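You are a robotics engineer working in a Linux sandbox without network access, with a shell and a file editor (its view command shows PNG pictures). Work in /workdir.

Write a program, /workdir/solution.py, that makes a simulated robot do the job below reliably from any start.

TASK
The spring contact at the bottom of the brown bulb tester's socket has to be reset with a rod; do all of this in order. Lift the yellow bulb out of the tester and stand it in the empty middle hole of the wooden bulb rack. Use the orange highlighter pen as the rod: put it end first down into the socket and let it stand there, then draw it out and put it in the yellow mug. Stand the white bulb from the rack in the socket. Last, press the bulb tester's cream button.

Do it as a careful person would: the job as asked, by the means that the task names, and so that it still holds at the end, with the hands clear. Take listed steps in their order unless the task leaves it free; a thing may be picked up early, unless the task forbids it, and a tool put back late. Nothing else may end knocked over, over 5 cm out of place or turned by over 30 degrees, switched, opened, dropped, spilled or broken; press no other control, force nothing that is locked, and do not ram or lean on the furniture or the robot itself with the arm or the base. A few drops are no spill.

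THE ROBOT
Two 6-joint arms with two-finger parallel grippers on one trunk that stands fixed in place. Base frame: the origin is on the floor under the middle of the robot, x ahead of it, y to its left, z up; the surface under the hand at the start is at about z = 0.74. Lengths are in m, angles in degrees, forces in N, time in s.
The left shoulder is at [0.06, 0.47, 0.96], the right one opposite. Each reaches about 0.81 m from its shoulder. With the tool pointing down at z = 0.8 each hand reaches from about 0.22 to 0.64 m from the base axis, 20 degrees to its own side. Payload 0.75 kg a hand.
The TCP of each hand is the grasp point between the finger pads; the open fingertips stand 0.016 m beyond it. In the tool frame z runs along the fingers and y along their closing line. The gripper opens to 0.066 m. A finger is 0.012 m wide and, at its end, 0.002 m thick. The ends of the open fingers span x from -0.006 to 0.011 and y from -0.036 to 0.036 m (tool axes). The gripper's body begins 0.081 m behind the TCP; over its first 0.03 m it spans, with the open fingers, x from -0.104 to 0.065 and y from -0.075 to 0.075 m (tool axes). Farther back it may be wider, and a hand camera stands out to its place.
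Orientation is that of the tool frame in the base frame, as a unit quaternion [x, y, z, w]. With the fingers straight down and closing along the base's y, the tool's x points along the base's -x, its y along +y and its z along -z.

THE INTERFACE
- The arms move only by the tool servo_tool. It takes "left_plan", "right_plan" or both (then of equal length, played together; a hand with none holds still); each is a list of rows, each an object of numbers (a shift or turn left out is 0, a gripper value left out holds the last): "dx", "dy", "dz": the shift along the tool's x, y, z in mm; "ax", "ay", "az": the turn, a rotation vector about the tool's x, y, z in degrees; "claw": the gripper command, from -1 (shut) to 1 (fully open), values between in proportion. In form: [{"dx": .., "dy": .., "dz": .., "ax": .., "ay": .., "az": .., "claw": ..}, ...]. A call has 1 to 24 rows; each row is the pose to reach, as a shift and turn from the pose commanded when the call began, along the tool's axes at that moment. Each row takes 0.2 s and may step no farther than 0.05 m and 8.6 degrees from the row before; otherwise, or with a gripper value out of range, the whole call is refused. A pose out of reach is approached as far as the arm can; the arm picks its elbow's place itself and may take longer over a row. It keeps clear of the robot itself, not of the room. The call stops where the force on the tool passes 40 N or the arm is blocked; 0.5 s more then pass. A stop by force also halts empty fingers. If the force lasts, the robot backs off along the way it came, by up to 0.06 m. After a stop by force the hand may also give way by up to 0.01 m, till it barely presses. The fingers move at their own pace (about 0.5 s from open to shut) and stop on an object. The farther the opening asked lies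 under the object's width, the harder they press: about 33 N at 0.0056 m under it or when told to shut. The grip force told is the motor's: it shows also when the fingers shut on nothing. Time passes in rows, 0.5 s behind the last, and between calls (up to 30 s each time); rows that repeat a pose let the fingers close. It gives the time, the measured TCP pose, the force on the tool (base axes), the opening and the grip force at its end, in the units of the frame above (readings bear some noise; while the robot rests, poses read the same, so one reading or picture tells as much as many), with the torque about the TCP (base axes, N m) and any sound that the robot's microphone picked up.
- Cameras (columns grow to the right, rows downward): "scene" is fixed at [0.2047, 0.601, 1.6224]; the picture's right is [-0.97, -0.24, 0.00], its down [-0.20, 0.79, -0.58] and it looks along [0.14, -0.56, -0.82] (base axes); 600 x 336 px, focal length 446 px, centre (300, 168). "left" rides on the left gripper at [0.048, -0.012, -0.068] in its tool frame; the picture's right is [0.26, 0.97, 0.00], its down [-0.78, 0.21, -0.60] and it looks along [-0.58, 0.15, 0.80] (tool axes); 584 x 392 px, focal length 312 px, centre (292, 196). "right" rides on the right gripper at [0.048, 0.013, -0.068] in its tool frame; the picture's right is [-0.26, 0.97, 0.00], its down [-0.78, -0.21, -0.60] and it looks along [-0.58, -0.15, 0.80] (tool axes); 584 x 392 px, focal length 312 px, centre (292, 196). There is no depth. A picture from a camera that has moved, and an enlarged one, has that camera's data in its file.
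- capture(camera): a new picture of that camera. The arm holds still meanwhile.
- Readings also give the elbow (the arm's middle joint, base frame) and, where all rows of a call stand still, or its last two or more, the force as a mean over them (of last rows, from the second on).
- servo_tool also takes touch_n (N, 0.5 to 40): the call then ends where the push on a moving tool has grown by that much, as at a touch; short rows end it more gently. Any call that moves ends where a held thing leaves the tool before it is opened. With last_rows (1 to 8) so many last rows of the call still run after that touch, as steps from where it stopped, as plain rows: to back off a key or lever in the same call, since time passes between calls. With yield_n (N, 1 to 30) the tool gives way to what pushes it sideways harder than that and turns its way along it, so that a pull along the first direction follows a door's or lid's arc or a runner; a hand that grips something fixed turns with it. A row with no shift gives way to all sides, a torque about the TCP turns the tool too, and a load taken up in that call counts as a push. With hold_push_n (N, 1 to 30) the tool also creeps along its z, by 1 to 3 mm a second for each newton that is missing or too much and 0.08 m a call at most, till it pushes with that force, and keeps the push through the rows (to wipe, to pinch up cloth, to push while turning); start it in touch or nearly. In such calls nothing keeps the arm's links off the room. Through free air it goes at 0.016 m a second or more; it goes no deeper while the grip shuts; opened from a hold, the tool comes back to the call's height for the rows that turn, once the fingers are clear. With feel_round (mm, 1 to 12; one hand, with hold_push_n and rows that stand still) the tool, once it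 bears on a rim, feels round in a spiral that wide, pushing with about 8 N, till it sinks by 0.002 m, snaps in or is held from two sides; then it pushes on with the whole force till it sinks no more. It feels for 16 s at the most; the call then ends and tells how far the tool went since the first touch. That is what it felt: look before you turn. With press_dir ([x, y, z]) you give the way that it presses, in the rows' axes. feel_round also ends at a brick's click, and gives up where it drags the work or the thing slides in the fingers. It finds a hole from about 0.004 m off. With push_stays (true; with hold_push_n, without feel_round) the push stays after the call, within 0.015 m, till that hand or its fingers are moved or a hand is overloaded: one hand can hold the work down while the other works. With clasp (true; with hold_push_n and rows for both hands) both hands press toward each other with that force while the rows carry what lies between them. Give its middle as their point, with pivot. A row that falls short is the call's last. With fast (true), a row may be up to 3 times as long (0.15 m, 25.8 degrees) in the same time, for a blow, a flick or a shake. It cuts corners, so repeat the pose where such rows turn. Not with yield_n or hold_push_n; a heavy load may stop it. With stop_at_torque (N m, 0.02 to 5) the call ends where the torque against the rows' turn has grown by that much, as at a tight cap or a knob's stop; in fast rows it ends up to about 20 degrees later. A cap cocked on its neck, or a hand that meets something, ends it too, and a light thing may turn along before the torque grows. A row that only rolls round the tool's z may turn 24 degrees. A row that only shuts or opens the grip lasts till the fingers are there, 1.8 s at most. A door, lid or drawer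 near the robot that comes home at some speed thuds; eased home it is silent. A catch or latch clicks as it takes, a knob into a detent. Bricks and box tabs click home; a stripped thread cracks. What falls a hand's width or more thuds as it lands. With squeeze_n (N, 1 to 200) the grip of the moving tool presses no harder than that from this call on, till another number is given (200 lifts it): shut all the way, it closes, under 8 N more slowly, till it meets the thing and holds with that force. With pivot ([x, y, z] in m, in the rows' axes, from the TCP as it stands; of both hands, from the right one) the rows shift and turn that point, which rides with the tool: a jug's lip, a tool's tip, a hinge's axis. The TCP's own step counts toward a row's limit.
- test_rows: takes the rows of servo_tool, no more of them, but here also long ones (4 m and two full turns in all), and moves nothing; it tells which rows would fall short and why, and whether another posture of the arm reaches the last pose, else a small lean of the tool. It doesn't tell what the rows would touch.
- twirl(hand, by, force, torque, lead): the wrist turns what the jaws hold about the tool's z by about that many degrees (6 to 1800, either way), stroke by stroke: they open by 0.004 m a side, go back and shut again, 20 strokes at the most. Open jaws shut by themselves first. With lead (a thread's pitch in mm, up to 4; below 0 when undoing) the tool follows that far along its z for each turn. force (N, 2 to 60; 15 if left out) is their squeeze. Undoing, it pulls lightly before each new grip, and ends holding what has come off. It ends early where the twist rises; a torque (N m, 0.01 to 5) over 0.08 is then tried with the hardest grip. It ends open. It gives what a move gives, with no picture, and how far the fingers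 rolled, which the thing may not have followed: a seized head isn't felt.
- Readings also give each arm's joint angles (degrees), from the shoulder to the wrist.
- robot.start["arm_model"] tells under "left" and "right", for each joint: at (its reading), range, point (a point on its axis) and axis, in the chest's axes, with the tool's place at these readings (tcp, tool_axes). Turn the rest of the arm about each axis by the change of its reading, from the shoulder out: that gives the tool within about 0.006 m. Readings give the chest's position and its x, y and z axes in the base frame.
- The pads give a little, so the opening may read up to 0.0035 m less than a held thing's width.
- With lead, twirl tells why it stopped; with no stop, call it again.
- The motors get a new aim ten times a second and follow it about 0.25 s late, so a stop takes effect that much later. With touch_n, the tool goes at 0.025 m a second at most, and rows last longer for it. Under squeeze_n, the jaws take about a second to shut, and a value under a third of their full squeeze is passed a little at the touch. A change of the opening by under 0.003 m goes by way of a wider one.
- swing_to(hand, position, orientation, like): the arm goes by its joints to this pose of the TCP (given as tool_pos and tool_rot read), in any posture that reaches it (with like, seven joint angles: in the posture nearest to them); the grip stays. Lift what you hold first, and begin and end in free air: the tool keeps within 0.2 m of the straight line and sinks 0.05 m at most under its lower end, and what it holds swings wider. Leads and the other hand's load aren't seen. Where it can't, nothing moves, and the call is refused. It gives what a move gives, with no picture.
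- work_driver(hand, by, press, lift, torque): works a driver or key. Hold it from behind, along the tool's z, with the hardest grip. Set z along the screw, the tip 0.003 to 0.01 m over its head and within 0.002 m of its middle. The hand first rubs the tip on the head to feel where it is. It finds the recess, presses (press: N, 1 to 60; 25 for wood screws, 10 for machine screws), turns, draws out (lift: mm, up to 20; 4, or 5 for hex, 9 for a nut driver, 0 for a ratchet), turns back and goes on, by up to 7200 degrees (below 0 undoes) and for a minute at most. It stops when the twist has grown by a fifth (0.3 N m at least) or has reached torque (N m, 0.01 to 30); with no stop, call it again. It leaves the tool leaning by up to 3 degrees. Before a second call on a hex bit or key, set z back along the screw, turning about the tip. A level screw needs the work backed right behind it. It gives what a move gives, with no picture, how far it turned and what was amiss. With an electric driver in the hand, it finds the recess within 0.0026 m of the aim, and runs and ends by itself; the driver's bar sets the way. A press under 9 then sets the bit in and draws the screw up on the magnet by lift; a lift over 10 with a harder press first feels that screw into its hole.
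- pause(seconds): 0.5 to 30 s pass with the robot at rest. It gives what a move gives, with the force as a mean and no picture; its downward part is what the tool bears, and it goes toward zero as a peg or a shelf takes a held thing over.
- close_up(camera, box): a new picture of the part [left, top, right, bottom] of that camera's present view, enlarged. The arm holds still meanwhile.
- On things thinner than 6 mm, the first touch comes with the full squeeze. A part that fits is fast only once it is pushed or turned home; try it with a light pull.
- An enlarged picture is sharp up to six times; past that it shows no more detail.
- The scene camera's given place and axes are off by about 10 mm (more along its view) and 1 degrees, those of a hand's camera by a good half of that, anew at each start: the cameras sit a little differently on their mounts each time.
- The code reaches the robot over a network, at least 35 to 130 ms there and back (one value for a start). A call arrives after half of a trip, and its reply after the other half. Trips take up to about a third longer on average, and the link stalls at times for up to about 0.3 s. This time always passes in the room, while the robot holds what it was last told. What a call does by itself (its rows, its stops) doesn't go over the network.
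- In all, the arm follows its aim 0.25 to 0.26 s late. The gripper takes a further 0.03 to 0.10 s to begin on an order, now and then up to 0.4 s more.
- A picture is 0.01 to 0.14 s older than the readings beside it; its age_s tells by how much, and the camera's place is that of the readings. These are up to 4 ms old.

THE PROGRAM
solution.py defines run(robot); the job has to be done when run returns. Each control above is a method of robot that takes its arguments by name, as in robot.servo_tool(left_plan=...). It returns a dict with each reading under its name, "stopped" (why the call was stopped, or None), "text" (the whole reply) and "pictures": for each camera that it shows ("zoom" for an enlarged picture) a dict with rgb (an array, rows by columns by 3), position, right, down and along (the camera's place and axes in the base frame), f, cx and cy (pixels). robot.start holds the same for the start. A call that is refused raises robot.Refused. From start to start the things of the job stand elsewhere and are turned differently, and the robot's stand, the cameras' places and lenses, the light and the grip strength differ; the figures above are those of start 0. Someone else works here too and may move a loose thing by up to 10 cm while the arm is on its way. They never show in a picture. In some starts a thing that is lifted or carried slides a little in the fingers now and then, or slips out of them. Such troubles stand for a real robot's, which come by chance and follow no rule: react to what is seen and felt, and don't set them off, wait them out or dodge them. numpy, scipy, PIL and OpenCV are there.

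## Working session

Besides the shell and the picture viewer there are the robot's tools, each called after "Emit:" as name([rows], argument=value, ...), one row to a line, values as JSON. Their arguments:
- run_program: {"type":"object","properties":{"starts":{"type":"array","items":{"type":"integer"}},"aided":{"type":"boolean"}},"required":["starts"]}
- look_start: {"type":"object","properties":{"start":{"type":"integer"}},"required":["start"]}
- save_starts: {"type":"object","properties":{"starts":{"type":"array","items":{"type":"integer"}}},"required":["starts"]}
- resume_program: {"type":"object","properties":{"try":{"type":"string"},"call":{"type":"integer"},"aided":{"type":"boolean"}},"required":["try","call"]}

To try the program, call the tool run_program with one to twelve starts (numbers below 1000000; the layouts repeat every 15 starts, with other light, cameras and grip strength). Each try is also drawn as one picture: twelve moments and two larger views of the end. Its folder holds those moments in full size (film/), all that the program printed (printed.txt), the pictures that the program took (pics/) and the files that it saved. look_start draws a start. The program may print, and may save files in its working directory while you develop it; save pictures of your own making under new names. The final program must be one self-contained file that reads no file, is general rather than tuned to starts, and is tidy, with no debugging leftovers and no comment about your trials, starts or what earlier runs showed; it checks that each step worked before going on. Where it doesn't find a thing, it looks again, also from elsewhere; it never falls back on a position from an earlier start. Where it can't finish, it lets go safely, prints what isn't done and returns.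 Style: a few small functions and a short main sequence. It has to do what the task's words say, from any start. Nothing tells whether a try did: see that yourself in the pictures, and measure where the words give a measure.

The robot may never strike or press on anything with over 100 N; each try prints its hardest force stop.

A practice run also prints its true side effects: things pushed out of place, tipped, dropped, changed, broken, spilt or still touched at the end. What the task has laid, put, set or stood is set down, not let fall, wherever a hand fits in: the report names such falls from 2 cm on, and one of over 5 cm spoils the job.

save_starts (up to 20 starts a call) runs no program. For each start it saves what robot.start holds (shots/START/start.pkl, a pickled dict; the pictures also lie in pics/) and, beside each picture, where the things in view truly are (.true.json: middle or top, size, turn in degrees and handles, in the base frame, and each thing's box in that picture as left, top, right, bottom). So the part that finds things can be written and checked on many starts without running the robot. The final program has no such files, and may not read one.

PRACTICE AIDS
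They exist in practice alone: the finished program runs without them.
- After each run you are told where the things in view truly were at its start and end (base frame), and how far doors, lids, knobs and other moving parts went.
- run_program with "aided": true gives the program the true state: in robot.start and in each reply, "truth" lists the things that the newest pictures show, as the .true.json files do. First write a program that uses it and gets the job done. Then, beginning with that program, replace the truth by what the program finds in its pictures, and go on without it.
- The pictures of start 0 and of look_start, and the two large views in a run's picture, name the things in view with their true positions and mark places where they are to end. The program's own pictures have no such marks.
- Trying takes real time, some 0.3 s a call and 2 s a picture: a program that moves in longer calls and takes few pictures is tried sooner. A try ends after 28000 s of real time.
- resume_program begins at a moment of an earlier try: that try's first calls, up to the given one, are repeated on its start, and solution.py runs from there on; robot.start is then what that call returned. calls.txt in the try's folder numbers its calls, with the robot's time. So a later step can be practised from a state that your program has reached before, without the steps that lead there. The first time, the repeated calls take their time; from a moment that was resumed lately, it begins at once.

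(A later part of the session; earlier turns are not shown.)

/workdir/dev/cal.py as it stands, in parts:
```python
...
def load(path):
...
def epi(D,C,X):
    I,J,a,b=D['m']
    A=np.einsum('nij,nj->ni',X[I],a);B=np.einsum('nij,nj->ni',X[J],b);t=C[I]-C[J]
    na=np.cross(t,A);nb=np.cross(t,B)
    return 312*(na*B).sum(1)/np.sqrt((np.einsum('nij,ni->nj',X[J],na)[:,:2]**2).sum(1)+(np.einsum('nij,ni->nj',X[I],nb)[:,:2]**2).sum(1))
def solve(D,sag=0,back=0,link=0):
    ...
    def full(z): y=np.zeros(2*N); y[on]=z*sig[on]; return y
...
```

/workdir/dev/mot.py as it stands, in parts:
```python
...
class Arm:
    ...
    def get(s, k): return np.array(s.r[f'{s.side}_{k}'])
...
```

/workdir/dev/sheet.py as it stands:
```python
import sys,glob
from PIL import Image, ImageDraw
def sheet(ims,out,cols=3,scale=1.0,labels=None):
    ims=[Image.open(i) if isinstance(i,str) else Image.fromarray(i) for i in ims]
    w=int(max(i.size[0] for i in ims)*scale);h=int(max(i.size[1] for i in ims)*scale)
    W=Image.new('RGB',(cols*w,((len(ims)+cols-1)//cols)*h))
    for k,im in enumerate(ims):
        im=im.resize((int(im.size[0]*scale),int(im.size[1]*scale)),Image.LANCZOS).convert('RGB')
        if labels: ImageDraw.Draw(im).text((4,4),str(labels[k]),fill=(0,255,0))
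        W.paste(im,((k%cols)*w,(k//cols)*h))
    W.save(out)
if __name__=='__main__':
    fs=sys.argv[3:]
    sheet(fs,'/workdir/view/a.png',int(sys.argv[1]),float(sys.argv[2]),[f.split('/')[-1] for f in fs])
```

View /workdir/view/a.png

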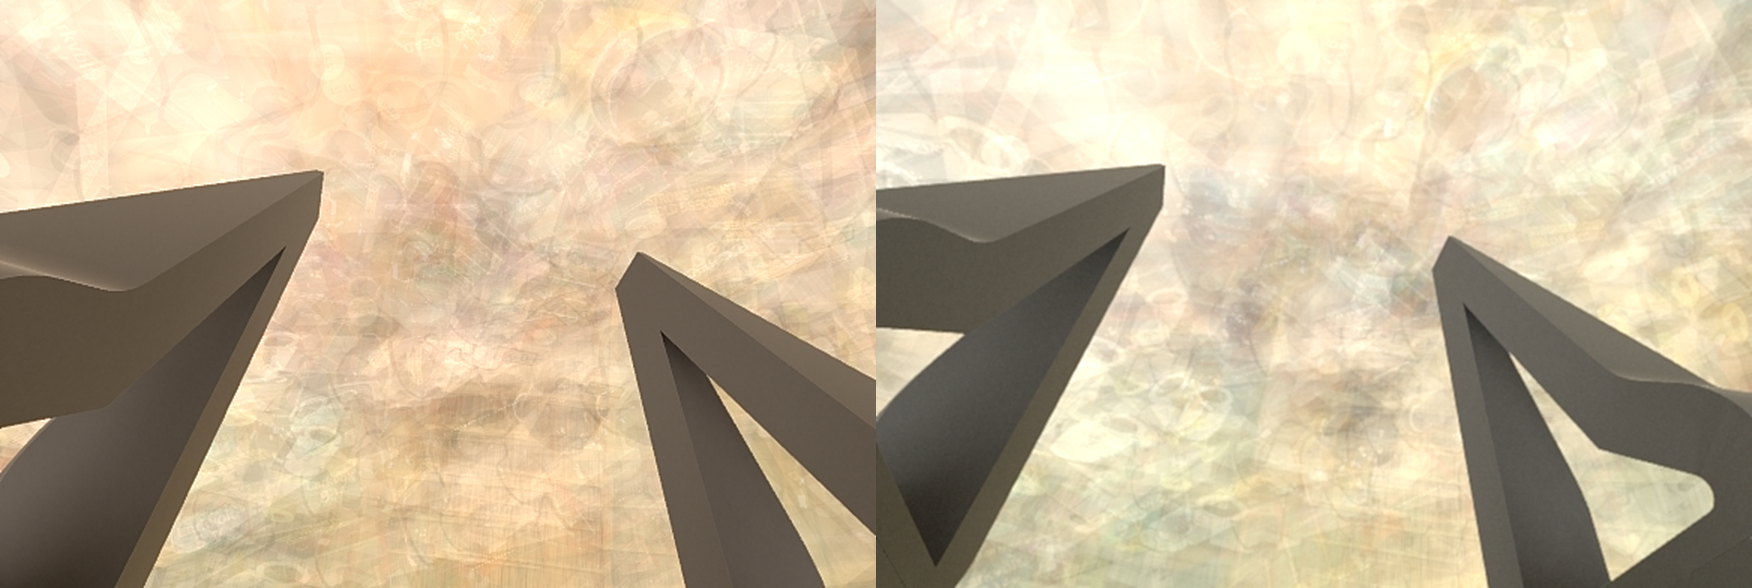

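```bash
cd /workdir; cat > dev/t7.py <<'E'
import sys; sys.path.insert(0,'/workdir/dev')
from cal import *
for s in (2,5,9):
    D=pickle.load(open(f'/workdir/dev/cal{s}.pkl','rb'))
    y,_,_=solve(D,1,1,0)
    for side,v in (('left',y[:N]),('right',y[N:])):
        g=np.percentile([d['pic']['rgb'].mean(2) for d in D['data'] if d['side']==side],85,axis=0).astype(np.uint8)
        t,dark=cv2.threshold(g,0,1,cv2.THRESH_BINARY_INV+cv2.THRESH_OTSU)
        n,lab=cv2.connectedComponents(dark)
        m,M=D['mount'][side]; out=[]
        for sy in (-1,1):
            c=M.T@(np.array([.008,sy*.033,-.012])-m); u=(c[:2]/c[2]*312+[292,196]).astype(int)
            w=lab[u[1]-20:u[1]+20,u[0]-20:u[0]+20]; k=np.bincount(w[w>0]).argmax()
            px=np.argwhere(lab==k)[:,::-1]
            r=np.c_[(px+.5-[292,196])/312,np.ones(len(px))]; d=r@M.T
            X=m+d*((sy*.033-m[1])/d[:,1:2]); i=np.argmax(X@[.6,0,1])
            m2=m+v[6:9]; d=rv(v[9:12])@M@r[i]
            out+= [px[i],((m2+d*(.016-m2[2])/d[2])*1000).round(1)]
        print(s,side,t,*out)
E
python3 dev/t7.py
```

```text
2 left 88.0 [215 115] [  7.9 -33.1  16. ] [424 168] [ 7.6 34.1 16. ]
2 right 96.0 [169 141] [  7.5 -34.   16. ] [356 267] [-59.1   9.4  16. ]
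5 left 93.0 [192 110] [  9.  -32.8  16. ] [382 157] [ 8.7 33.  16. ]
5 right 98.0 [167 165] [  5.8 -40.2  16. ] [356 242] [-41.3   9.8  16. ]
9 left 79.0 [174 108] [  7.7 -33.5  16. ] [403 162] [ 8.1 33.9 16. ]
9 right 91.0 [165 164] [  6.6 -35.4  16. ] [358 275] [-57.7  13.8  16. ]
```

```bash
cd /workdir; mkdir -p src; cat > src/a_arm.py <<'E'
"""Reset the bulb tester's contact with the highlighter, change its bulb and press its button.

The left hand does the work. The right hand's camera watches each insertion from two sides, so
that the held thing is steered by its seen offset from the hole, not by the arm's readings.
"""
import cv2
import numpy as np
from scipy.spatial.transform import Rotation

UP = np.array([0.0, 0.0, 1.0])
TABLE = 0.74


class Failed(Exception):
    """A step cannot be done."""


# ---------------------------------------------------------------- geometry

def norm(v):
    return float(np.linalg.norm(v))


def unit(v):
    v = np.asarray(v, float)
    return v / np.maximum(np.linalg.norm(v, axis=-1, keepdims=True), 1e-12)


def flat(v):
    return np.asarray(v) * [1, 1, 0]


def turn(rotation_vector):
    return cv2.Rodrigues(np.asarray(rotation_vector, float))[0]


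def turn_vector(matrix):
    return Rotation.from_matrix(matrix).as_rotvec()


def angle(a, b):
    return float(np.degrees(np.arccos(np.clip(unit(a) @ unit(b), -1, 1))))


def swing(a, b):
    """The smallest turn that takes direction a to direction b."""
    return turn(unit(np.cross(a, b)) * np.radians(angle(a, b)))


def bearing(v):
    return float(np.degrees(np.arctan2(v[1], v[0])))


def heading(azimuth, dip=0.0):
    a, d = np.radians([azimuth, dip])
    return np.array([np.cos(a) * np.cos(d), np.sin(a) * np.cos(d), -np.sin(d)])


def tool(azimuth, lean, roll=0.0):
    """Tool axes whose fingers lean from straight down toward an azimuth."""
    return Rotation.from_euler("ZYZ", [azimuth, 180 - lean, roll], degrees=True).as_matrix()


def robust_fit(residuals, start, scales, noise):
    """Minimise outlier-laden residuals; the unknowns have a standard normal prior."""
    x, eye = np.array(start, float), np.eye(len(start))
    for scale in scales:
        r = residuals(x)
        slope = np.array([(residuals(x + 1e-3 * e) - r) / 1e-3 for e in eye]).T
        step = np.zeros(len(x))
        for _ in range(6):
            weight = (noise * max(scale, 1) * (1 + ((r + slope @ step) / scale) ** 2)) ** -2.0
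            step = -np.linalg.solve((slope.T * weight) @ slope + eye, slope.T @ (weight * r) + x)
        x += step
    return x


# ---------------------------------------------------------------- arms

class Arm:
    """One arm: its kinematics, its calibration and straight moves that allow for friction."""

    JOINTS = [0, 1, 3, 4, 5, 6]

    def __init__(self, robot, side):
        self.robot, self.side, self.reply = robot, side, robot.start
        model = robot.start["arm_model"][side]
        chest = np.array(robot.start["chest position"])
        self.home, self.limits = (np.radians(model[k])[self.JOINTS] for k in ("at", "range"))
        self.axes = unit(np.array(model["axis"])[self.JOINTS])
        self.points = np.array(model["point"])[self.JOINTS] + chest
        self.end = model["tcp"] + chest, turn(turn_vector(np.array(model["tool_axes"]).T))
        self.shoulder = self.points[1]
        self.zero = np.zeros(6)
        self.aim = self.reading()
        # Reading minus command of each joint, after it has turned down and after it has turned up.
        self.lag = np.radians([[0.12, 2.0, 0.5, 0.1, 0.3, 0.2], [-0.12, -0.3, -0.3, -0.1, -0.1, -0.2]])
        self.way = np.zeros(6)
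        picture = robot.start["pictures"][side]
        place, axes = self.aim
        self.mount = axes.T @ (picture["position"] - place), axes.T @ camera_axes(picture)

    def read(self, name):
        return np.array(self.reply[f"{self.side}_{name}"])

    def reading(self):
        return self.read("tool_pos"), Rotation.from_quat(self.read("tool_rot")).as_matrix()

    def forward(self, joints):
        """Place, axes and Jacobian of the tool."""
        rotation, shift, axes, points = np.eye(3), np.zeros(3), [], []
        for axis, point, change in zip(self.axes, self.points, joints - self.home):
            axes.append(rotation @ axis)
            points.append(rotation @ point + shift)
            rotation = rotation @ turn(axis * change)
            shift = points[-1] - rotation @ point
        place = rotation @ self.end[0] + shift
        return place, rotation @ self.end[1], np.c_[np.cross(axes, place - points), axes].T

    def inverse(self, place, axes, joints):
        """The joint angles for a pose that lie nearest to the given ones, or None."""
        for _ in range(40):
            here, now, jacobian = self.forward(joints)
            miss = np.r_[place - here, turn_vector(axes @ now.T)]
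            if norm(miss) < 2e-5:
                return joints
            step = np.linalg.solve(jacobian.T @ jacobian + 1e-6 * np.eye(6), jacobian.T @ miss)
            joints = joints + step / max(1, 2 * np.abs(step).max())
        return None

    def joints(self):
        """The true joint angles, as far as the calibration knows them."""
        rounded = np.radians(self.read("joint angles"))[self.JOINTS]
        place, _, jacobian = self.forward(rounded)
        return rounded + np.linalg.pinv(jacobian[:3]) @ (self.read("tool_pos") - place) + self.zero

    def pose(self):
        return self.forward(self.joints())[:2]

    def room(self, joints):
        """How many degrees these joint angles are from a limit or from a stretched elbow."""
        if joints is None:
            return -1.0
        read = joints - self.zero
        ends = np.degrees(min((read - self.limits[:, 0]).min(), (self.limits[:, 1] - read).min()))
        return min(ends - 2, np.degrees(read[2]) - 16)

    def posture(self, place, axes):
        """Joint angles for a pose, with the elbow up and the wrist bent down; or None."""
        out = flat(place - 0.2 * axes[:, 2] - self.shoulder)
        local = tool(bearing(out), 0).T @ swing(axes[:, 2], -UP) @ axes
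        sense = self.axes[0, 2]
        guess = [sense * bearing(out), 30, 70, 0, 50, sense * bearing(local[:, 0])]
        return self.inverse(place, axes, np.radians(guess))

    def send(self, poses, claw=None, **options):
        """Command these poses, one to a row. False if the call was stopped or fell short."""
        for first in range(0, len(poses), 24):
            place, axes = self.aim
            rows = []
            for p, a in poses[first:first + 24]:
                row = np.r_[1000 * axes.T @ (p - place), np.degrees(turn_vector(axes.T @ a))]
                rows.append(dict(zip(("dx", "dy", "dz", "ax", "ay", "az"), row.tolist())))
                if claw is not None:
                    rows[-1]["claw"] = claw
            self.reply = self.robot.servo_tool(**{f"{self.side}_plan": rows}, **options)
            self.aim = p, a
            if self.reply["stopped"] or "out of reach" in self.reply["text"]:
                self.aim = self.reading()
                return False
        return True

    def line(self, joints, place, axes, step):
        """Joint angles along the straight way from these joint angles to a pose, or None."""
        here, now, _ = self.forward(joints)
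        twist = turn_vector(axes @ now.T)
        count = int(max(norm(place - here) / step, np.degrees(norm(twist)) / 5)) + 1
        path = [joints]
        for part in np.arange(1, count + 1) / count:
            path.append(self.inverse(here + part * (place - here), turn(part * twist) @ now, path[-1]))
            if self.room(path[-1]) < 0:
                return None
        return np.array(path)

    def follow(self, path, **options):
        """Go along joint angles, commanding each joint ahead by what friction holds it back."""
        lead = self.inverse(*self.aim, path[0] - self.zero) - path[0]
        poses = [self.aim]
        for before, joints in zip(path, path[1:]):
            way = np.where(np.abs(joints - before) > 5e-4, np.sign(joints - before), self.way)
            lead = np.where(way != self.way, -np.where(way > 0, *self.lag[::-1]) - self.zero, lead)
            self.way = way
            poses += between(poses[-1], self.forward(joints + lead)[:2])
        return self.send(poses[1:], **options)

    def move(self, place, axes=None, step=0.025, **options):
        path = self.line(self.joints(), place, self.pose()[1] if axes is None else axes, step)
        if path is None:
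            raise Failed(f"the {self.side} hand does not reach {np.round(place, 2)}")
        return self.follow(path, **options)

    def grip(self, width, **options):
        self.send([self.aim], claw=float(np.clip(width / 0.033 - 1, -1, 1)), **options)
        return float(self.read("grip_width"))

    def camera(self, joints=None):
        place, axes, _ = self.forward(self.joints() if joints is None else joints)
        return place + axes @ self.mount[0], axes @ self.mount[1]

    def look(self, at=None, span=0.16):
        """A picture from this hand; with a point, one enlarged to so many metres around it."""
        self.reply = self.robot.pause(seconds=0.5)
        eye, axes = self.camera()
        if at is not None:
            whole = View(self.robot.start["pictures"][self.side], eye, axes)
            size = np.array(whole.rgb.shape[1::-1])
            half = size / 2 * np.clip(whole.f * span / norm(at - eye) / size[1], 1 / 6, 1)
            if half[1] < 0.4 * size[1]:
                middle = np.clip(whole.project(at), half, size - half)
                box = [int(v) for v in np.r_[middle - half, middle + half]]
                return View(self.robot.close_up(camera=self.side, box=box)["pictures"]["zoom"], eye, axes)
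        return View(self.robot.capture(camera=self.side)["pictures"][self.side], eye, axes)


def between(first, last):
    """Poses from just after the first to the last, in steps that a row may make."""
    twist = turn_vector(last[1] @ first[1].T)
    count = int(max(norm(last[0] - first[0]) / 0.045, np.degrees(norm(twist)) / 8)) + 1
    return [(first[0] + part * (last[0] - first[0]), turn(part * twist) @ first[1])
            for part in np.arange(1, count + 1) / count]


E
cat > src/b_view.py <<'E'
# ---------------------------------------------------------------- pictures

def camera_axes(picture):
    return np.array([picture["right"], picture["down"], picture["along"]]).T


def sample(image, pixels):
    """The image's values at an array of pixel positions; zero outside of it."""
    grid = pixels.reshape(len(pixels), -1, 2).astype(np.float32)
    return cv2.remap(image, grid, None, cv2.INTER_LINEAR).reshape(*pixels.shape[:-1], -1)


class View:
    """A picture with the place and the axes of its camera."""

    def __init__(self, picture, eye, axes):
        self.rgb, self.f, self.eye, self.axes = np.asarray(picture["rgb"]), picture["f"], eye, axes
        self.centre = np.array([picture["cx"], picture["cy"]]) - 0.5
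        smooth = cv2.GaussianBlur(np.sqrt(self.rgb.astype(np.float32) * 400), (0, 0), 1.0)
        self.slopes = [cv2.Sobel(smooth, cv2.CV_32F, *d, scale=1 / 8) for d in ((1, 0), (0, 1))]

    def project(self, points):
        local = (points - self.eye) @ self.axes
        return self.centre + self.f * local[..., :2] / np.maximum(local[..., 2:], 1e-3)

    def local_rays(self, pixels):
        return np.insert((pixels - self.centre) / self.f, 2, 1.0, axis=-1)

    def meet(self, pixels, level, normal=UP):
        """Where the rays through these pixels meet a plane."""
        rays = self.local_rays(pixels) @ self.axes.T
        return self.eye + rays * ((level - self.eye @ normal) / (rays @ normal))[..., None]

    def trace(self, points, tangents):
        """Pixels of outline points and the directions across the outline there."""
        pixels = self.project(points)
        return pixels, unit(self.project(points + 1e-4 * tangents) - pixels)[:, ::-1] * [1, -1]

    def edge(self, pixels, across):
        """How strong an edge of the right direction is; pixels has a row for each direction."""
        dx, dy = (sample(slope, pixels) for slope in self.slopes)
        u, v = across.T[:, :, None, None].astype(np.float32)
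        right, wrong = (np.sqrt((d * d).mean(-1)) for d in (dx * u + dy * v, dy * u - dx * v))
        return np.maximum(right - 1.5 * wrong, 0)

    def nearest_edges(self, pixels, across, reach):
        """For each outline point: how far across it the best edge lies, and its clearness."""
        steps = np.linspace(-reach, reach, int(8 * reach) + 1)
        edge = self.edge(pixels[:, None] + steps[:, None] * across[:, None], across)
        edge = cv2.GaussianBlur(edge, (9, 1), 2)
        peaks = edge[:, 1:-1] * (edge[:, 1:-1] >= np.maximum(edge[:, :-2], edge[:, 2:]))
        best = np.argmax(clearness(peaks) * np.exp(-(steps[1:-1] / reach) ** 2), axis=1)
        return steps[best + 1], clearness(peaks[np.arange(len(best)), best])


def clearness(edge):
    return edge / (edge + 2.0)


def feature_matches(views, masks):
    """Picture numbers and camera rays of the features that pairs of pictures have in common."""
    sift, matcher, found, matches = cv2.SIFT_create(600, contrastThreshold=0.02), cv2.BFMatcher(), [], []
    for view, mask in zip(views, masks):
        keys, looks = sift.detectAndCompute(cv2.cvtColor(view.rgb, cv2.COLOR_RGB2GRAY), mask)
        found.append((view.local_rays(cv2.KeyPoint_convert(keys) - 0.25), looks))
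    for i, j in zip(*np.triu_indices(len(views), 1)):
        pairs = [(a.queryIdx, a.trainIdx) for a, b in matcher.knnMatch(found[i][1], found[j][1], k=2)
                 if a.distance < 0.7 * b.distance]
        if len(pairs) < 15 or norm(views[i].eye - views[j].eye) < 0.04:
            continue
        a, b = (found[k][0][list(numbers)] for k, numbers in zip((i, j), zip(*pairs)))
        _, agree = cv2.findEssentialMat(a[:, :2], b[:, :2], np.eye(3), cv2.RANSAC, 0.999, 1 / views[i].f)
        if agree is not None and agree.sum() >= 12:
            matches += [(i, j, a[k], b[k]) for k in np.flatnonzero(agree)]
    return [np.array(column) for column in zip(*matches)]


def finger_corners(arm, fingers):
    """The pixels of the two fingertips' corners in a mask of the open fingers."""
    view = View(arm.robot.start["pictures"][arm.side], *arm.mount)
    labels = cv2.connectedComponents(fingers)[1]
    corners = []
    for corner in FINGER_CORNERS:
        u, v = view.project(corner - [0, 0, 0.028]).astype(int)
        near = labels[v - 20:v + 20, u - 20:u + 20].ravel()
        pixels = np.argwhere(labels == 1 + np.bincount(near, minlength=2)[1:].argmax())[:, ::-1]
        corners.append(pixels[np.argmax(view.meet(pixels, corner[1], np.eye(3)[1]) @ [0.6, 0, 1])])
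    return view.local_rays(np.array(corners))[:, :2]


FINGER_CORNERS = np.array([[0.008, -0.0335, 0.016], [0.008, 0.0335, 0.016]])


def calibrate(arms, shots):
    """Find each arm's joint zeros and camera mount from (arm, joint angles, view) shots."""
    fingers = {}
    for arm in arms:
        grey = np.sort([v.rgb.mean(2) for a, _, v in shots if a is arm], axis=0)[-2:].mean(0)
        fingers[arm] = cv2.threshold(grey.astype(np.uint8), 0, 1, cv2.THRESH_BINARY_INV + cv2.THRESH_OTSU)[1]
    masks = [1 - cv2.dilate(fingers[arm], np.ones((9, 9))) for arm, _, _ in shots]
    first, second, rays_a, rays_b = feature_matches([view for _, _, view in shots], masks)
    corners = finger_corners(arms[0], fingers[arms[0]])
    spread = np.repeat([0.008, 0.04, 0.005, 0.008], 3)
    given, f = [arm.mount for arm in arms], shots[0][2].f

    def residuals(x):
        for arm, (place, axes), change in zip(arms, given, x.reshape(2, -1) * spread):
            arm.zero, arm.mount = change[:6], (place + change[6:9], turn(change[9:]) @ axes)
        for arm, joints, view in shots:
            view.eye, view.axes = arm.camera(joints + arm.zero)
        eyes, axes = (np.array(k) for k in zip(*[(view.eye, view.axes) for _, _, view in shots]))
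        a, b = np.einsum("nij,nj->ni", axes[first], rays_a), np.einsum("nij,nj->ni", axes[second], rays_b)
        normal_a, normal_b = (np.cross(eyes[first] - eyes[second], ray) for ray in (a, b))
        off_line = (normal_a * b).sum(1) / np.sqrt((normal_a ** 2 + normal_b ** 2).sum(1))
        tips = (FINGER_CORNERS - arms[0].mount[0]) @ arms[0].mount[1]
        return f * np.r_[off_line, (tips[:, :2] / tips[:, 2:] - corners).ravel() / 3]

    noise = np.r_[np.full(len(first), 2.0), np.full(4, 0.5)]
    left_over = residuals(robust_fit(residuals, np.zeros(24), (20, 8, 3, 1.5, 1, 1), noise))
    note('calibration', len(first), np.median(np.abs(left_over)), left_over[-4:] * 3, *[np.degrees(a.zero) for a in arms], *[(a.mount[0] - g[0]) * 1000 for a, g in zip(arms, given)])
    return np.median(np.abs(left_over))


E
cat > src/c_shape.py <<'E'
# ---------------------------------------------------------------- round things

class Shape:
    """A turned solid: its side as (height, radius) and its rims as (height, radius, whole)."""

    def __init__(self, side, rims=(), spacing=0.001):
        self.rims, rows = rims, []
        for a, b in zip(np.array(side), np.array(side[1:])):
            count = max(1, round(norm(b - a) / spacing))
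            rows += [np.r_[a + (b - a) * (k + 0.5) / count, unit(b - a)] for k in range(count)]
        self.side, self.spacing, self.length = np.array(rows), spacing, side[-1][0]

    def outline(self, foot, axis, eye):
        """Points and tangents of the edges that an eye sees of it."""
        eye_height = (eye - foot) @ axis
        out = eye - foot - eye_height * axis
        toward, beside = unit(out), np.cross(axis, unit(out))
        height, radius, rise, widen = self.side.T
        cosine = (rise * radius - widen * (height - eye_height)) / (rise * norm(out) + 1e-9)
        seen = np.tile(np.abs(cosine) < 1, 2)
        around = np.arccos(np.clip(cosine, -1, 1))
        around = np.r_[around, -around][seen, None]
        height, radius, rise, widen = np.tile(self.side, (2, 1))[seen].T[:, :, None]
        spoke = np.cos(around) * toward + np.sin(around) * beside
        points = [foot + height * axis + radius * spoke]
        tangents = [unit(np.cross(rise * spoke - widen * axis, points[0] - eye))]
        for height, radius, arc in self.rims:
            arc = np.radians(arc)
            around = np.linspace(-arc / 2, arc / 2, int(arc * radius / self.spacing))[:, None]
            spoke = np.cos(around) * toward + np.sin(around) * beside
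            points.append(foot + height * axis + radius * spoke)
            tangents.append(np.cross(axis, spoke))
        return np.vstack(points), np.vstack(tangents)


def search(view, shape, foot, axis, reach, leans=(0,)):
    """Shift and lean a shape across the view to where its outline fits best."""
    middle = foot + axis * shape.length / 2
    sight, scale = unit(middle - view.eye), view.f / norm(middle - view.eye)
    steps = np.arange(-reach * scale, reach * scale + 1, max(1.5, reach * scale / 25))
    shifts = np.stack(np.meshgrid(steps, steps), -1).reshape(-1, 2)
    best = []
    for lean in leans:
        leaning = turn(sight * np.radians(lean)) @ axis
        pixels, across = view.trace(*shape.outline(middle - leaning * shape.length / 2, leaning, view.eye))
        few = slice(None, None, 1 + len(pixels) // 110)
        score = clearness(view.edge(pixels[few, None] + shifts, across[few])).mean(0)
        best.append((score.max(), shifts[score.argmax()], leaning))
    _, shift, axis = max(best, key=lambda b: b[0])
    middle = view.meet(view.project(middle) + shift, middle @ sight, sight)
    return middle - axis * shape.length / 2, axis


def refine(views, shape, foot, axis, lean=0.0, shift=0.005):
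    """Fit a shape to the edges near its outline. Gives its foot, its axis and how well it fits."""
    middle = foot + axis * shape.length / 2
    sideways = np.linalg.svd(axis[None])[2][1:] * np.radians(lean)

    def moved(x, points):
        return (points - middle) @ turn(x[3:] @ sideways).T + middle + shift * x[:3]

    x = np.zeros(5)
    for reach in (6, 4, 3, 2.5):
        now = moved(x, foot), turn(x[3:] @ sideways) @ axis
        parts = []
        for view in views:
            points, tangents = shape.outline(*now, view.eye)
            pixels, across = view.trace(points, tangents)
            offset, clear = view.nearest_edges(pixels, across, reach)
            unmoved = (points - middle - shift * x[:3]) @ turn(x[3:] @ sideways) + middle
            parts.append((view, unmoved, across, (pixels * across).sum(1) + offset, clear))

        def residuals(y):
            return np.concatenate([(v.project(moved(y, p)) * n).sum(1) - goal for v, p, n, goal, _ in parts])

        clear = np.concatenate([part[-1] for part in parts])
        x = robust_fit(residuals, x, [reach / 2], 1.5 / (clear + 1e-3))
    fit = np.mean(clear * np.exp(-(residuals(x) / 1.5) ** 2))
    return moved(x, foot), turn(x[3:] @ sideways) @ axis, float(fit)


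def locate(view, shape, foot, axis=UP, reach=0.015, lean=0.0):
    leans = np.arange(-2 * lean, 2 * lean + 1, 3) if lean > 1.5 else (0,)
    return refine([view], shape, *search(view, shape, foot, axis, reach, leans), lean)


E
cat > src/d_things.py <<'E'
GLOBE = 0.078
BULB = Shape([(0.027, 0.013), (0.036, 0.014), (0.05, 0.021)] + [(GLOBE + 0.0298 * np.sin(a), 0.0298 * np.cos(a)) for a in np.radians(np.arange(-25, 91, 5))])
SOCKET = Shape([(-0.028, 0.02), (0, 0.02)], [(0, 0.02, 360), (0, 0.0145, 360), (-0.028, 0.02, 180)])
CUP = Shape([(-0.016, 0.018), (0, 0.018)], [(0, 0.018, 360), (0, 0.0145, 360), (-0.016, 0.018, 180)])
SURVEY = {
    "right": [(0.28, -0.05, 1.05, 30, 5, 0), (0.35, -0.05, 1.05, 30, 30, 50), (0.35, -0.08, 1.05, 30, 30, -50),
              (0.38, 0.05, 1.0, 25, 40, 0), (0.55, -0.17, 1.0, 80, 40, 0), (0.36, -0.24, 0.98, 65, 30, 0),
              (0.27, -0.05, 0.98, 10, 30, 0), (0.3, -0.28, 1.08, 50, 5, 0)],
    "left": [(0.45, 0.25, 1.1, -80, 5, 0), (0.4, 0.2, 1.08, -30, 30, 60), (0.4, 0.17, 1.08, -30, 30, -60),
             (0.55, 0.22, 1.0, -30, 30, 0), (0.4, 0.12, 0.98, -45, 25, 0), (0.3, 0.1, 0.98, -20, 10, 0),
             (0.3, 0.1, 1.1, 0, 0, 0), (0.25, 0.28, 1.1, -60, 0, 0)]}
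PARK = {"left": (np.array([0.33, 0.36, 1.07]), tool(-20, 10)), "right": (np.array([0.3, -0.3, 1.07]), tool(35, 10))}


def survey(left, right):
    left.move(*PARK["left"])
    shots = []
    for arm in (right, left):
        for pose in SURVEY[arm.side]:
            arm.move(np.array(pose[:3]), tool(*pose[3:]), step=0.04)
            view = arm.look()
            shots.append((arm, arm.joints(), view))
    calibrate((left, right), shots)
    return [view for _, _, view in shots]


def watch_pose(arm, target, azimuth, dip, distance):
    axes = tool(azimuth + 10, 62 - dip)
    return target - distance * heading(azimuth, dip) - axes @ arm.mount[0], axes


E
cat > dev/hook.py <<'E'
# development-only helpers, prepended to the program by build.sh
import pickle as _pk, os as _os, time as _time
np.set_printoptions(precision=4, suppress=True, linewidth=200)
_LOG = [None, None]
def note(*a):
    if _LOG[0] is None: _LOG[0] = open('log.txt', 'w') if _os.path.exists('.link') else __import__('sys').stdout
    print(f'[{_LOG[1].n}]' if _LOG[1] else '', *[round(float(x), 4) if isinstance(x, (float, np.floating)) else x for x in a], file=_LOG[0], flush=True)
def mm(v): return (np.asarray(v) * 1000).round(1)
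class Spy:
    def __init__(s, r): s.r = r; s.start = r.start; s.Refused = r.Refused; s.n = 0; s.T = {}; s.upd(r.start); _LOG[1] = s
    def upd(s, x):
        for t in x.get('truth', []): s.T[t['name']] = t
    def __getattr__(s, k):
        def f(**kw):
            x = getattr(s.r, k)(**kw); s.n += 1; s.upd(x)
            if x.get('stopped'): note('STOPPED', x['stopped'])
            for l in x['text'].split('\n'):
                if k in ('servo_tool', 'pause', 'swing_to') and not l.startswith(('t:', 'left_', 'right_', 'chest', 'left joints', 'right joints')): note('TEXT', l)
            return x
        return f
def keep(name, obj):
    def strip(o):
        if isinstance(o, View): return dict(rgb=o.rgb, f=o.f, cx=o.centre[0] + .5, cy=o.centre[1] + .5, eye=o.eye, axes=o.axes)
        if isinstance(o, (list, tuple)): return [strip(k) for k in o]
        if isinstance(o, dict): return {k: strip(v) for k, v in o.items()}
        return o
    _os.makedirs('kept', exist_ok=True)
    _pk.dump(strip(obj), open(f'kept/{_LOG[1].n:03d}_{name}.pkl', 'wb'))
def restore(o):
    if isinstance(o, str) and o.endswith('.pkl'): o = _pk.load(open(o, 'rb'))
    if isinstance(o, dict): return View(o, o['eye'], o['axes']) if 'eye' in o else {k: restore(v) for k, v in o.items()}
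    return [restore(k) for k in o] if isinstance(o, list) else o
def draw(view, *things, scale=1):
    im = cv2.resize(view.rgb, None, fx=scale, fy=scale, interpolation=cv2.INTER_CUBIC)
    for shape, foot, axis in things:
        for u, v in (view.project(shape.outline(foot, axis, view.eye)[0]) + .5) * scale:
            if 0 <= u < im.shape[1] and 0 <= v < im.shape[0]: im[int(v), int(u)] = (0, 255, 0)
    return im
def show(name, view, *things):
    if _LOG[1] is None: return
    _os.makedirs('shown', exist_ok=True)
    cv2.imwrite(f'shown/{_LOG[1].n:03d}_{name}.png', draw(view, *things)[..., ::-1])
E
cat > build.sh <<'E'
#!/bin/bash
# usage: build.sh [experiment.py]
cd /workdir
cat src/*.py dev/hook.py > dev/prog.py
cat dev/prog.py ${1:-dev/wrap.py} > solution.py
python3 -m py_compile solution.py
E
chmod +x build.sh
cat > dev/e1.py <<'E'
def run(robot):
    robot = Spy(robot); T = robot.T
    L, R = Arm(robot, 'left'), Arm(robot, 'right')
    keep('survey', survey(L, R))
    S = np.array(T['bulb tester socket']['top']); C = np.array(T['bulb rack middle cup']['top'])
    def watch(X, azs, dip, dist, name):
        for az in azs:
            R.move(*watch_pose(R, X, az, dip, dist)); v = R.look(X); keep(name, [v, dict(T), L.pose()])
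    watch(S + .05 * UP, (15, 72), 22, .43, 'before')
    foot = S.copy(); A = tool(bearing(S - L.shoulder), 38)
    for back in (0.1, 0.06, 0.04, 0.02, 0, 0):
        goal = foot + GLOBE * UP - back * A[:, 2]
        L.move(goal, A, step=0.025 if back == .1 else 0.006)
        v = L.look(); f, ax, fit = locate(v, BULB, foot, reach=0.012)
        note('back', back, 'miss', mm(L.pose()[0] - goal), 'bulb', mm(f - S), fit); show('grasp', v, (BULB, f, ax)); keep('grasp', [v, S])
        if back >= .04: foot = f
    watch(S + .05 * UP, (72,), 22, .43, 'open')
    note('width', L.grip(0, squeeze_n=15), L.read('grasp_force'), T['yellow light bulb'])
    p, A = L.pose()
    L.move(p + 0.045 * UP, A, step=0.006); note('miss', mm(L.pose()[0] - p), L.read('grip_width'))
    watch(S + .08 * UP, (72, 15), 22, .43, 'lifted')
    v = R.look(S + .04 * UP, .08); keep('near', [v, dict(T), L.pose()])
    watch(S + .05 * UP, (15,), 14, .40, 'low')
    v = R.look(S + .04 * UP, .08); keep('near', [v, dict(T), L.pose()])
    note(T['yellow light bulb'], L.pose()[0]); L.look()
    watch(C + .04 * UP, (0, 50), 30, .36, 'cup')
    v = R.look(C + .01 * UP, .08); keep('cupnear', [v, dict(T), L.pose()])
E
./build.sh dev/e1.py; cat > dev/t8.py <<'E'
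import sys; sys.path.insert(0,'/workdir/dev')
from prog import *
import pickle
class Rb: start=pickle.load(open('/workdir/shots/0/start.pkl','rb'))
for side in ('left','right'):
    a=Arm(Rb,side); q=a.joints()
    for p in SURVEY[side]:
        path=a.line(q,np.array(p[:3]),tool(*p[3:]),.04); q=path[-1]
        print(np.degrees(q).round(),np.degrees(a.posture(np.array(p[:3]),tool(*p[3:]))).round(),np.degrees(np.abs(np.diff(path,axis=0)).max()).round())
E
python3 dev/t8.py
```

```text
[ 28.  17.  59.   4. 100. -52.] [ 28.  17.  59.   4. 100. -52.] 6.0
[ 41.  -4.  97.  -6.  59. -47.] [ 41.  -4.  97.  -6.  59. -47.] 8.0
[45. -1. 92. -8. 60. 77.] [45. -1. 92. -8. 60. 77.] 5.0
[26. 19. 81.  2. 50. -5.] [26. 19. 81.  2. 50. -5.] 6.0
[46. 11. 95. -1. 49.  1.] [46. 11. 95. -1. 49.  1.] 4.0
[60. 12. 90. -7. 70. 42.] [60. 12. 90. -7. 70. 42.] 8.0
[ 57.  18.  58.   0. 104.  57.] [ 57.  18.  58.   0. 104.  57.] 8.0
[ 45. -17. 100.  -0.  97. -15.] [ 45. -17. 100.  -0.  97. -15.] 7.0
[64. 21. 64. -3. 91. 33.] [64. 21. 64. -3. 91. 33.] 4.0
[ 61.  12.  81. -17.  62.  86.] [ 61.  12.  81. -17.  62.  86.] 5.0
[ 59.   7.  88. -16.  59. -16.] [ 59.   7.  88. -16.  59. -16.] 5.0
[ 66.  32.  64. -31.  56.  52.] [ 66.  32.  64. -31.  56.  52.] 6.0
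[ 20.  30.  67.  38.  65. -70.] [ 20.  30.  67.  38.  65. -70.] 15.0
[ 28.  -8. 120.  24.  46. -50.] [ 28.  -8. 120.  24.  46. -50.] 12.0
[ 74.  14.  92. -30.  63.  76.] [ 74.  14.  92. -30.  63.  76.] 15.0
[ 38. -13. 101.   1.  88. -12.] [ 38. -13. 101.   1.  88. -12.] 9.0
```

Emit:
run_program(starts=[5], aided=true)

```text
start 5: the program ran to its end; ended at 118 s after 101 calls; force stops 0; side effects: dead bulb is still touched; picture: runs/006_start5/film.png
truly, at the start (base frame, m): yellow light bulb middle [0.68, 0.2, 0.849], turned -90.0 degrees; bulb rack middle cup top [0.5, 0.0, 0.75], turned -90.0 degrees; highlighter middle [0.306, 0.024, 0.748], turned -142.0 degrees; bulb tester socket top [0.68, 0.2, 0.795], turned -90.0 degrees; mug middle [0.312, 0.22, 0.787], turned 95.0 degrees; white light bulb middle [0.5, 0.075, 0.804], turned -90.0 degrees; bulb tester test button middle [0.62, 0.16, 0.793], slid to -0.0 (shut 0.0, open 0.003); blue light bulb middle [0.5, -0.075, 0.804], turned -90.0 degrees; bulb rack middle [0.5, 0.0, 0.753], turned -90.0 degrees; D battery middle [0.485, 0.275, 0.759], turned -90.0 degrees; rechargeable AA battery middle [0.475, 0.345, 0.751], turned -90.0 degrees; teal nine volt battery middle [0.485, 0.195, 0.752], turned -90.0 degrees; battery tester test button middle [0.487, 0.422, 0.771], slid to -0.0 (shut 0.0, open 0.003); rechargeable AA battery middle [0.498, 0.345, 0.751], turned -90.0 degrees; battery tray middle [0.51, 0.265, 0.75], turned -90.0 degrees; C battery middle [0.535, 0.275, 0.756], turned -90.0 degrees
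truly, at the end (base frame, m): yellow light bulb middle [0.682, 0.199, 0.89], turned -89.0 degrees; bulb rack middle cup top [0.5, 0.0, 0.75], turned -90.0 degrees; highlighter middle [0.306, 0.024, 0.748], turned -142.0 degrees; bulb tester socket top [0.68, 0.2, 0.795], turned -90.0 degrees; mug middle [0.312, 0.22, 0.787], turned 95.0 degrees; white light bulb middle [0.5, 0.075, 0.804], turned -90.0 degrees; bulb tester test button middle [0.62, 0.16, 0.793], slid to -0.0 (shut 0.0, open 0.003); bulb tester middle [0.66, 0.2, 0.778], turned -90.0 degrees; bulb tester cord middle [0.797, 0.199, 0.759]; AA battery middle [0.542, 0.195, 0.751], turned -90.0 degrees; battery charger start button middle [0.613, 0.376, 0.789], slid to -0.0 (shut 0.0, open 0.003); C battery middle [0.535, 0.275, 0.756], turned -90.0 degrees; AA battery middle [0.52, 0.195, 0.751], turned -90.0 degrees; blue light bulb middle [0.5, -0.075, 0.804], turned -90.0 degrees; battery charger lid middle [0.672, 0.41, 0.79], turned to -0.0 degrees (shut 0.0, open 100.0); battery tray middle [0.51, 0.265, 0.75], turned -90.0 degrees
truly, parts that move: bulb tester test button slides from 0 (shut) to 3 (open) mm: -0 at the start, -0 to -0 on the way, -0 at the end; battery tester test button slides from 0 (shut) to 3 (open) mm: -0 at the start, -0 to -0 on the way, -0 at the end; battery tester plus contact slides from 0 (shut) to 1 (open) mm: -0 at the start, -0 to -0 on the way, -0 at the end; tape rewinder lid turns from 0 (shut) to 100 (open) degrees: -0 at the start, -0 to -0 on the way, -0 at the end; smoke alarm battery door turns from 0 (shut) to 100 (open) degrees: -0 at the start, -0 to -0 on the way, -0 at the end; battery charger start button slides from 0 (shut) to 3 (open) mm: -0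 at the start, -0 to -0 on the way, -0 at the end; bulk tape eraser erase button slides from 0 (shut) to 3 (open) mm: -0 at the start, -0 to -0 on the way, -0 at the end; battery charger lid turns from 0 (shut) to 100 (open) degrees: -0 at the start, -0 to -0 on the way, -0 at the end
```

```bash
cd /workdir; R=$(ls -d runs/* | tail -1); cat $R/log.txt; python3 dev/sheet.py 3 1 $(ls $R/shown/* | sed -n '1p;3p;6p') $(ls $R/pics/*zoom.png | sed -n '3,8p')
```

```text
[49] calibration 685 0.3834 [-0.671  -0.0846  1.0861  0.3586] [-0.2637 -0.0442 -0.1729  1.2636 -2.8231 -3.4213] [-0.7538 -0.1722 -0.1643  2.8133 -2.1962  2.7558] [  6.2369  -0.1556 -14.3147] [-4.2946 -4.2452  5.7915]
[58] back 0.1 miss [ 0.9  0.6 -1.1] bulb [3.  2.9 6.5] 0.2715
[61] back 0.06 miss [0.5 1.6 1.6] bulb [ 5.4  0.1 11.1] 0.2977
[64] back 0.04 miss [-2.   2.  -1.5] bulb [ 4.3 -0.4 10.5] 0.2621
[67] back 0.02 miss [-0.5 -1.  -0.8] bulb [4.  2.6 4.2] 0.2637
[70] back 0 miss [-1.4 -0.8 -0.6] bulb [1.1 5.5 2.2] 0.1609
[73] back 0 miss [-1.1  0.4 -1.2] bulb [ 4.1 -1.1 10.5] 0.1996
[77] width 0.0582 15.8 {'name': 'yellow light bulb', 'centre': [0.68, 0.199, 0.849], 'size': [0.06, 0.06, 0.108], 'yaw': -90.0, 'tilt': 0, 'foot_top_z': [0.795, 0.903]}
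[78] miss [-0.2  0.3 30.4] 0.058
[91] {'name': 'yellow light bulb', 'centre': [0.681, 0.199, 0.886], 'size': [0.06, 0.06, 0.108], 'yaw': -89.0, 'tilt': 3, 'foot_top_z': [0.831, 0.942]} [0.6834 0.2007 0.9122]
```

View /workdir/view/a.png

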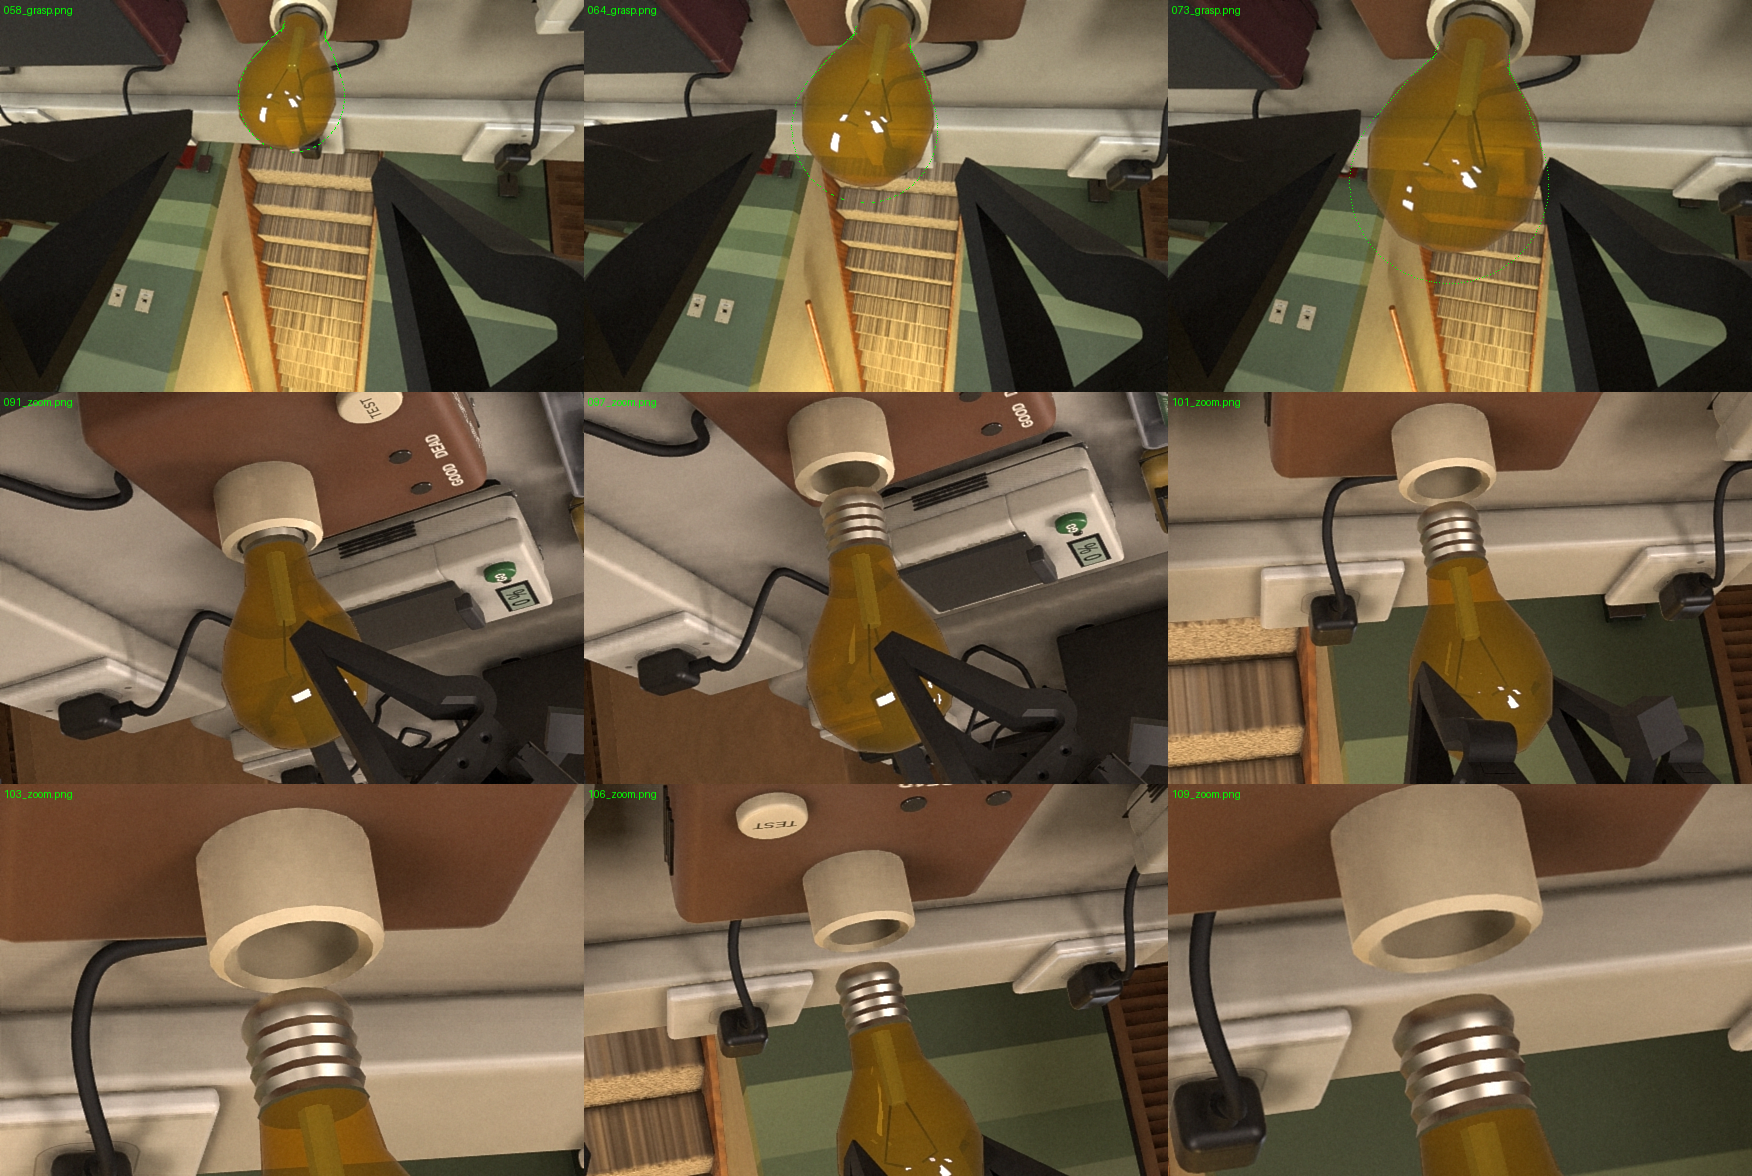

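```bash
cd /workdir; ls runs/006_start5/kept; cat > dev/t9.py <<'E'
import sys,glob; sys.path.insert(0,'/workdir/dev')
from prog import *
from sheet import sheet
K=sorted(glob.glob('/workdir/runs/006_start5/kept/*'))
def rect(v,X,w=.04,z0=-.01,z1=.12,s=7000):
    n=unit(flat(X-v.eye)); e=np.cross(n,UP)
    a,b=np.meshgrid(np.arange(-w,w,1/s),np.arange(z1,z0,-1/s))
    im=sample(v.rgb,v.project(X+a[...,None]*e+b[...,None]*UP)).copy()
    for k in np.arange(-.04,.041,.01):
        for h in np.arange(-.01,.13,.01): cv2.circle(im,(int((k+w)*s),int((z1-h)*s)),1 if abs(h)>1e-6 else 3,(0,255,0),-1)
    return im
S=np.array([.68,.2,.795])
ims=[]
for n,i in (('before',0),('before',1)):
    v,T,P=restore([k for k in K if n in k][i]); ims.append(rect(v,S))
v,T,P=restore([k for k in K if '_near' in k][1]); ims.append(rect(v,S,.026,-.01,.075,11000)); print(T['yellow light bulb'])
sheet(ims,'/workdir/view/a.png',3,1)
E
python3 dev/t9.py
```

```text
049_survey.pkl
052_before.pkl
055_before.pkl
058_grasp.pkl
061_grasp.pkl
064_grasp.pkl
067_grasp.pkl
070_grasp.pkl
073_grasp.pkl
076_open.pkl
081_lifted.pkl
084_lifted.pkl
086_near.pkl
089_low.pkl
091_near.pkl
096_cup.pkl
099_cup.pkl
101_cupnear.pkl
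{'name': 'yellow light bulb', 'centre': [0.681, 0.199, 0.886], 'size': [0.06, 0.06, 0.108], 'yaw': -89.0, 'tilt': 3, 'foot_top_z': [0.831, 0.942]}
```

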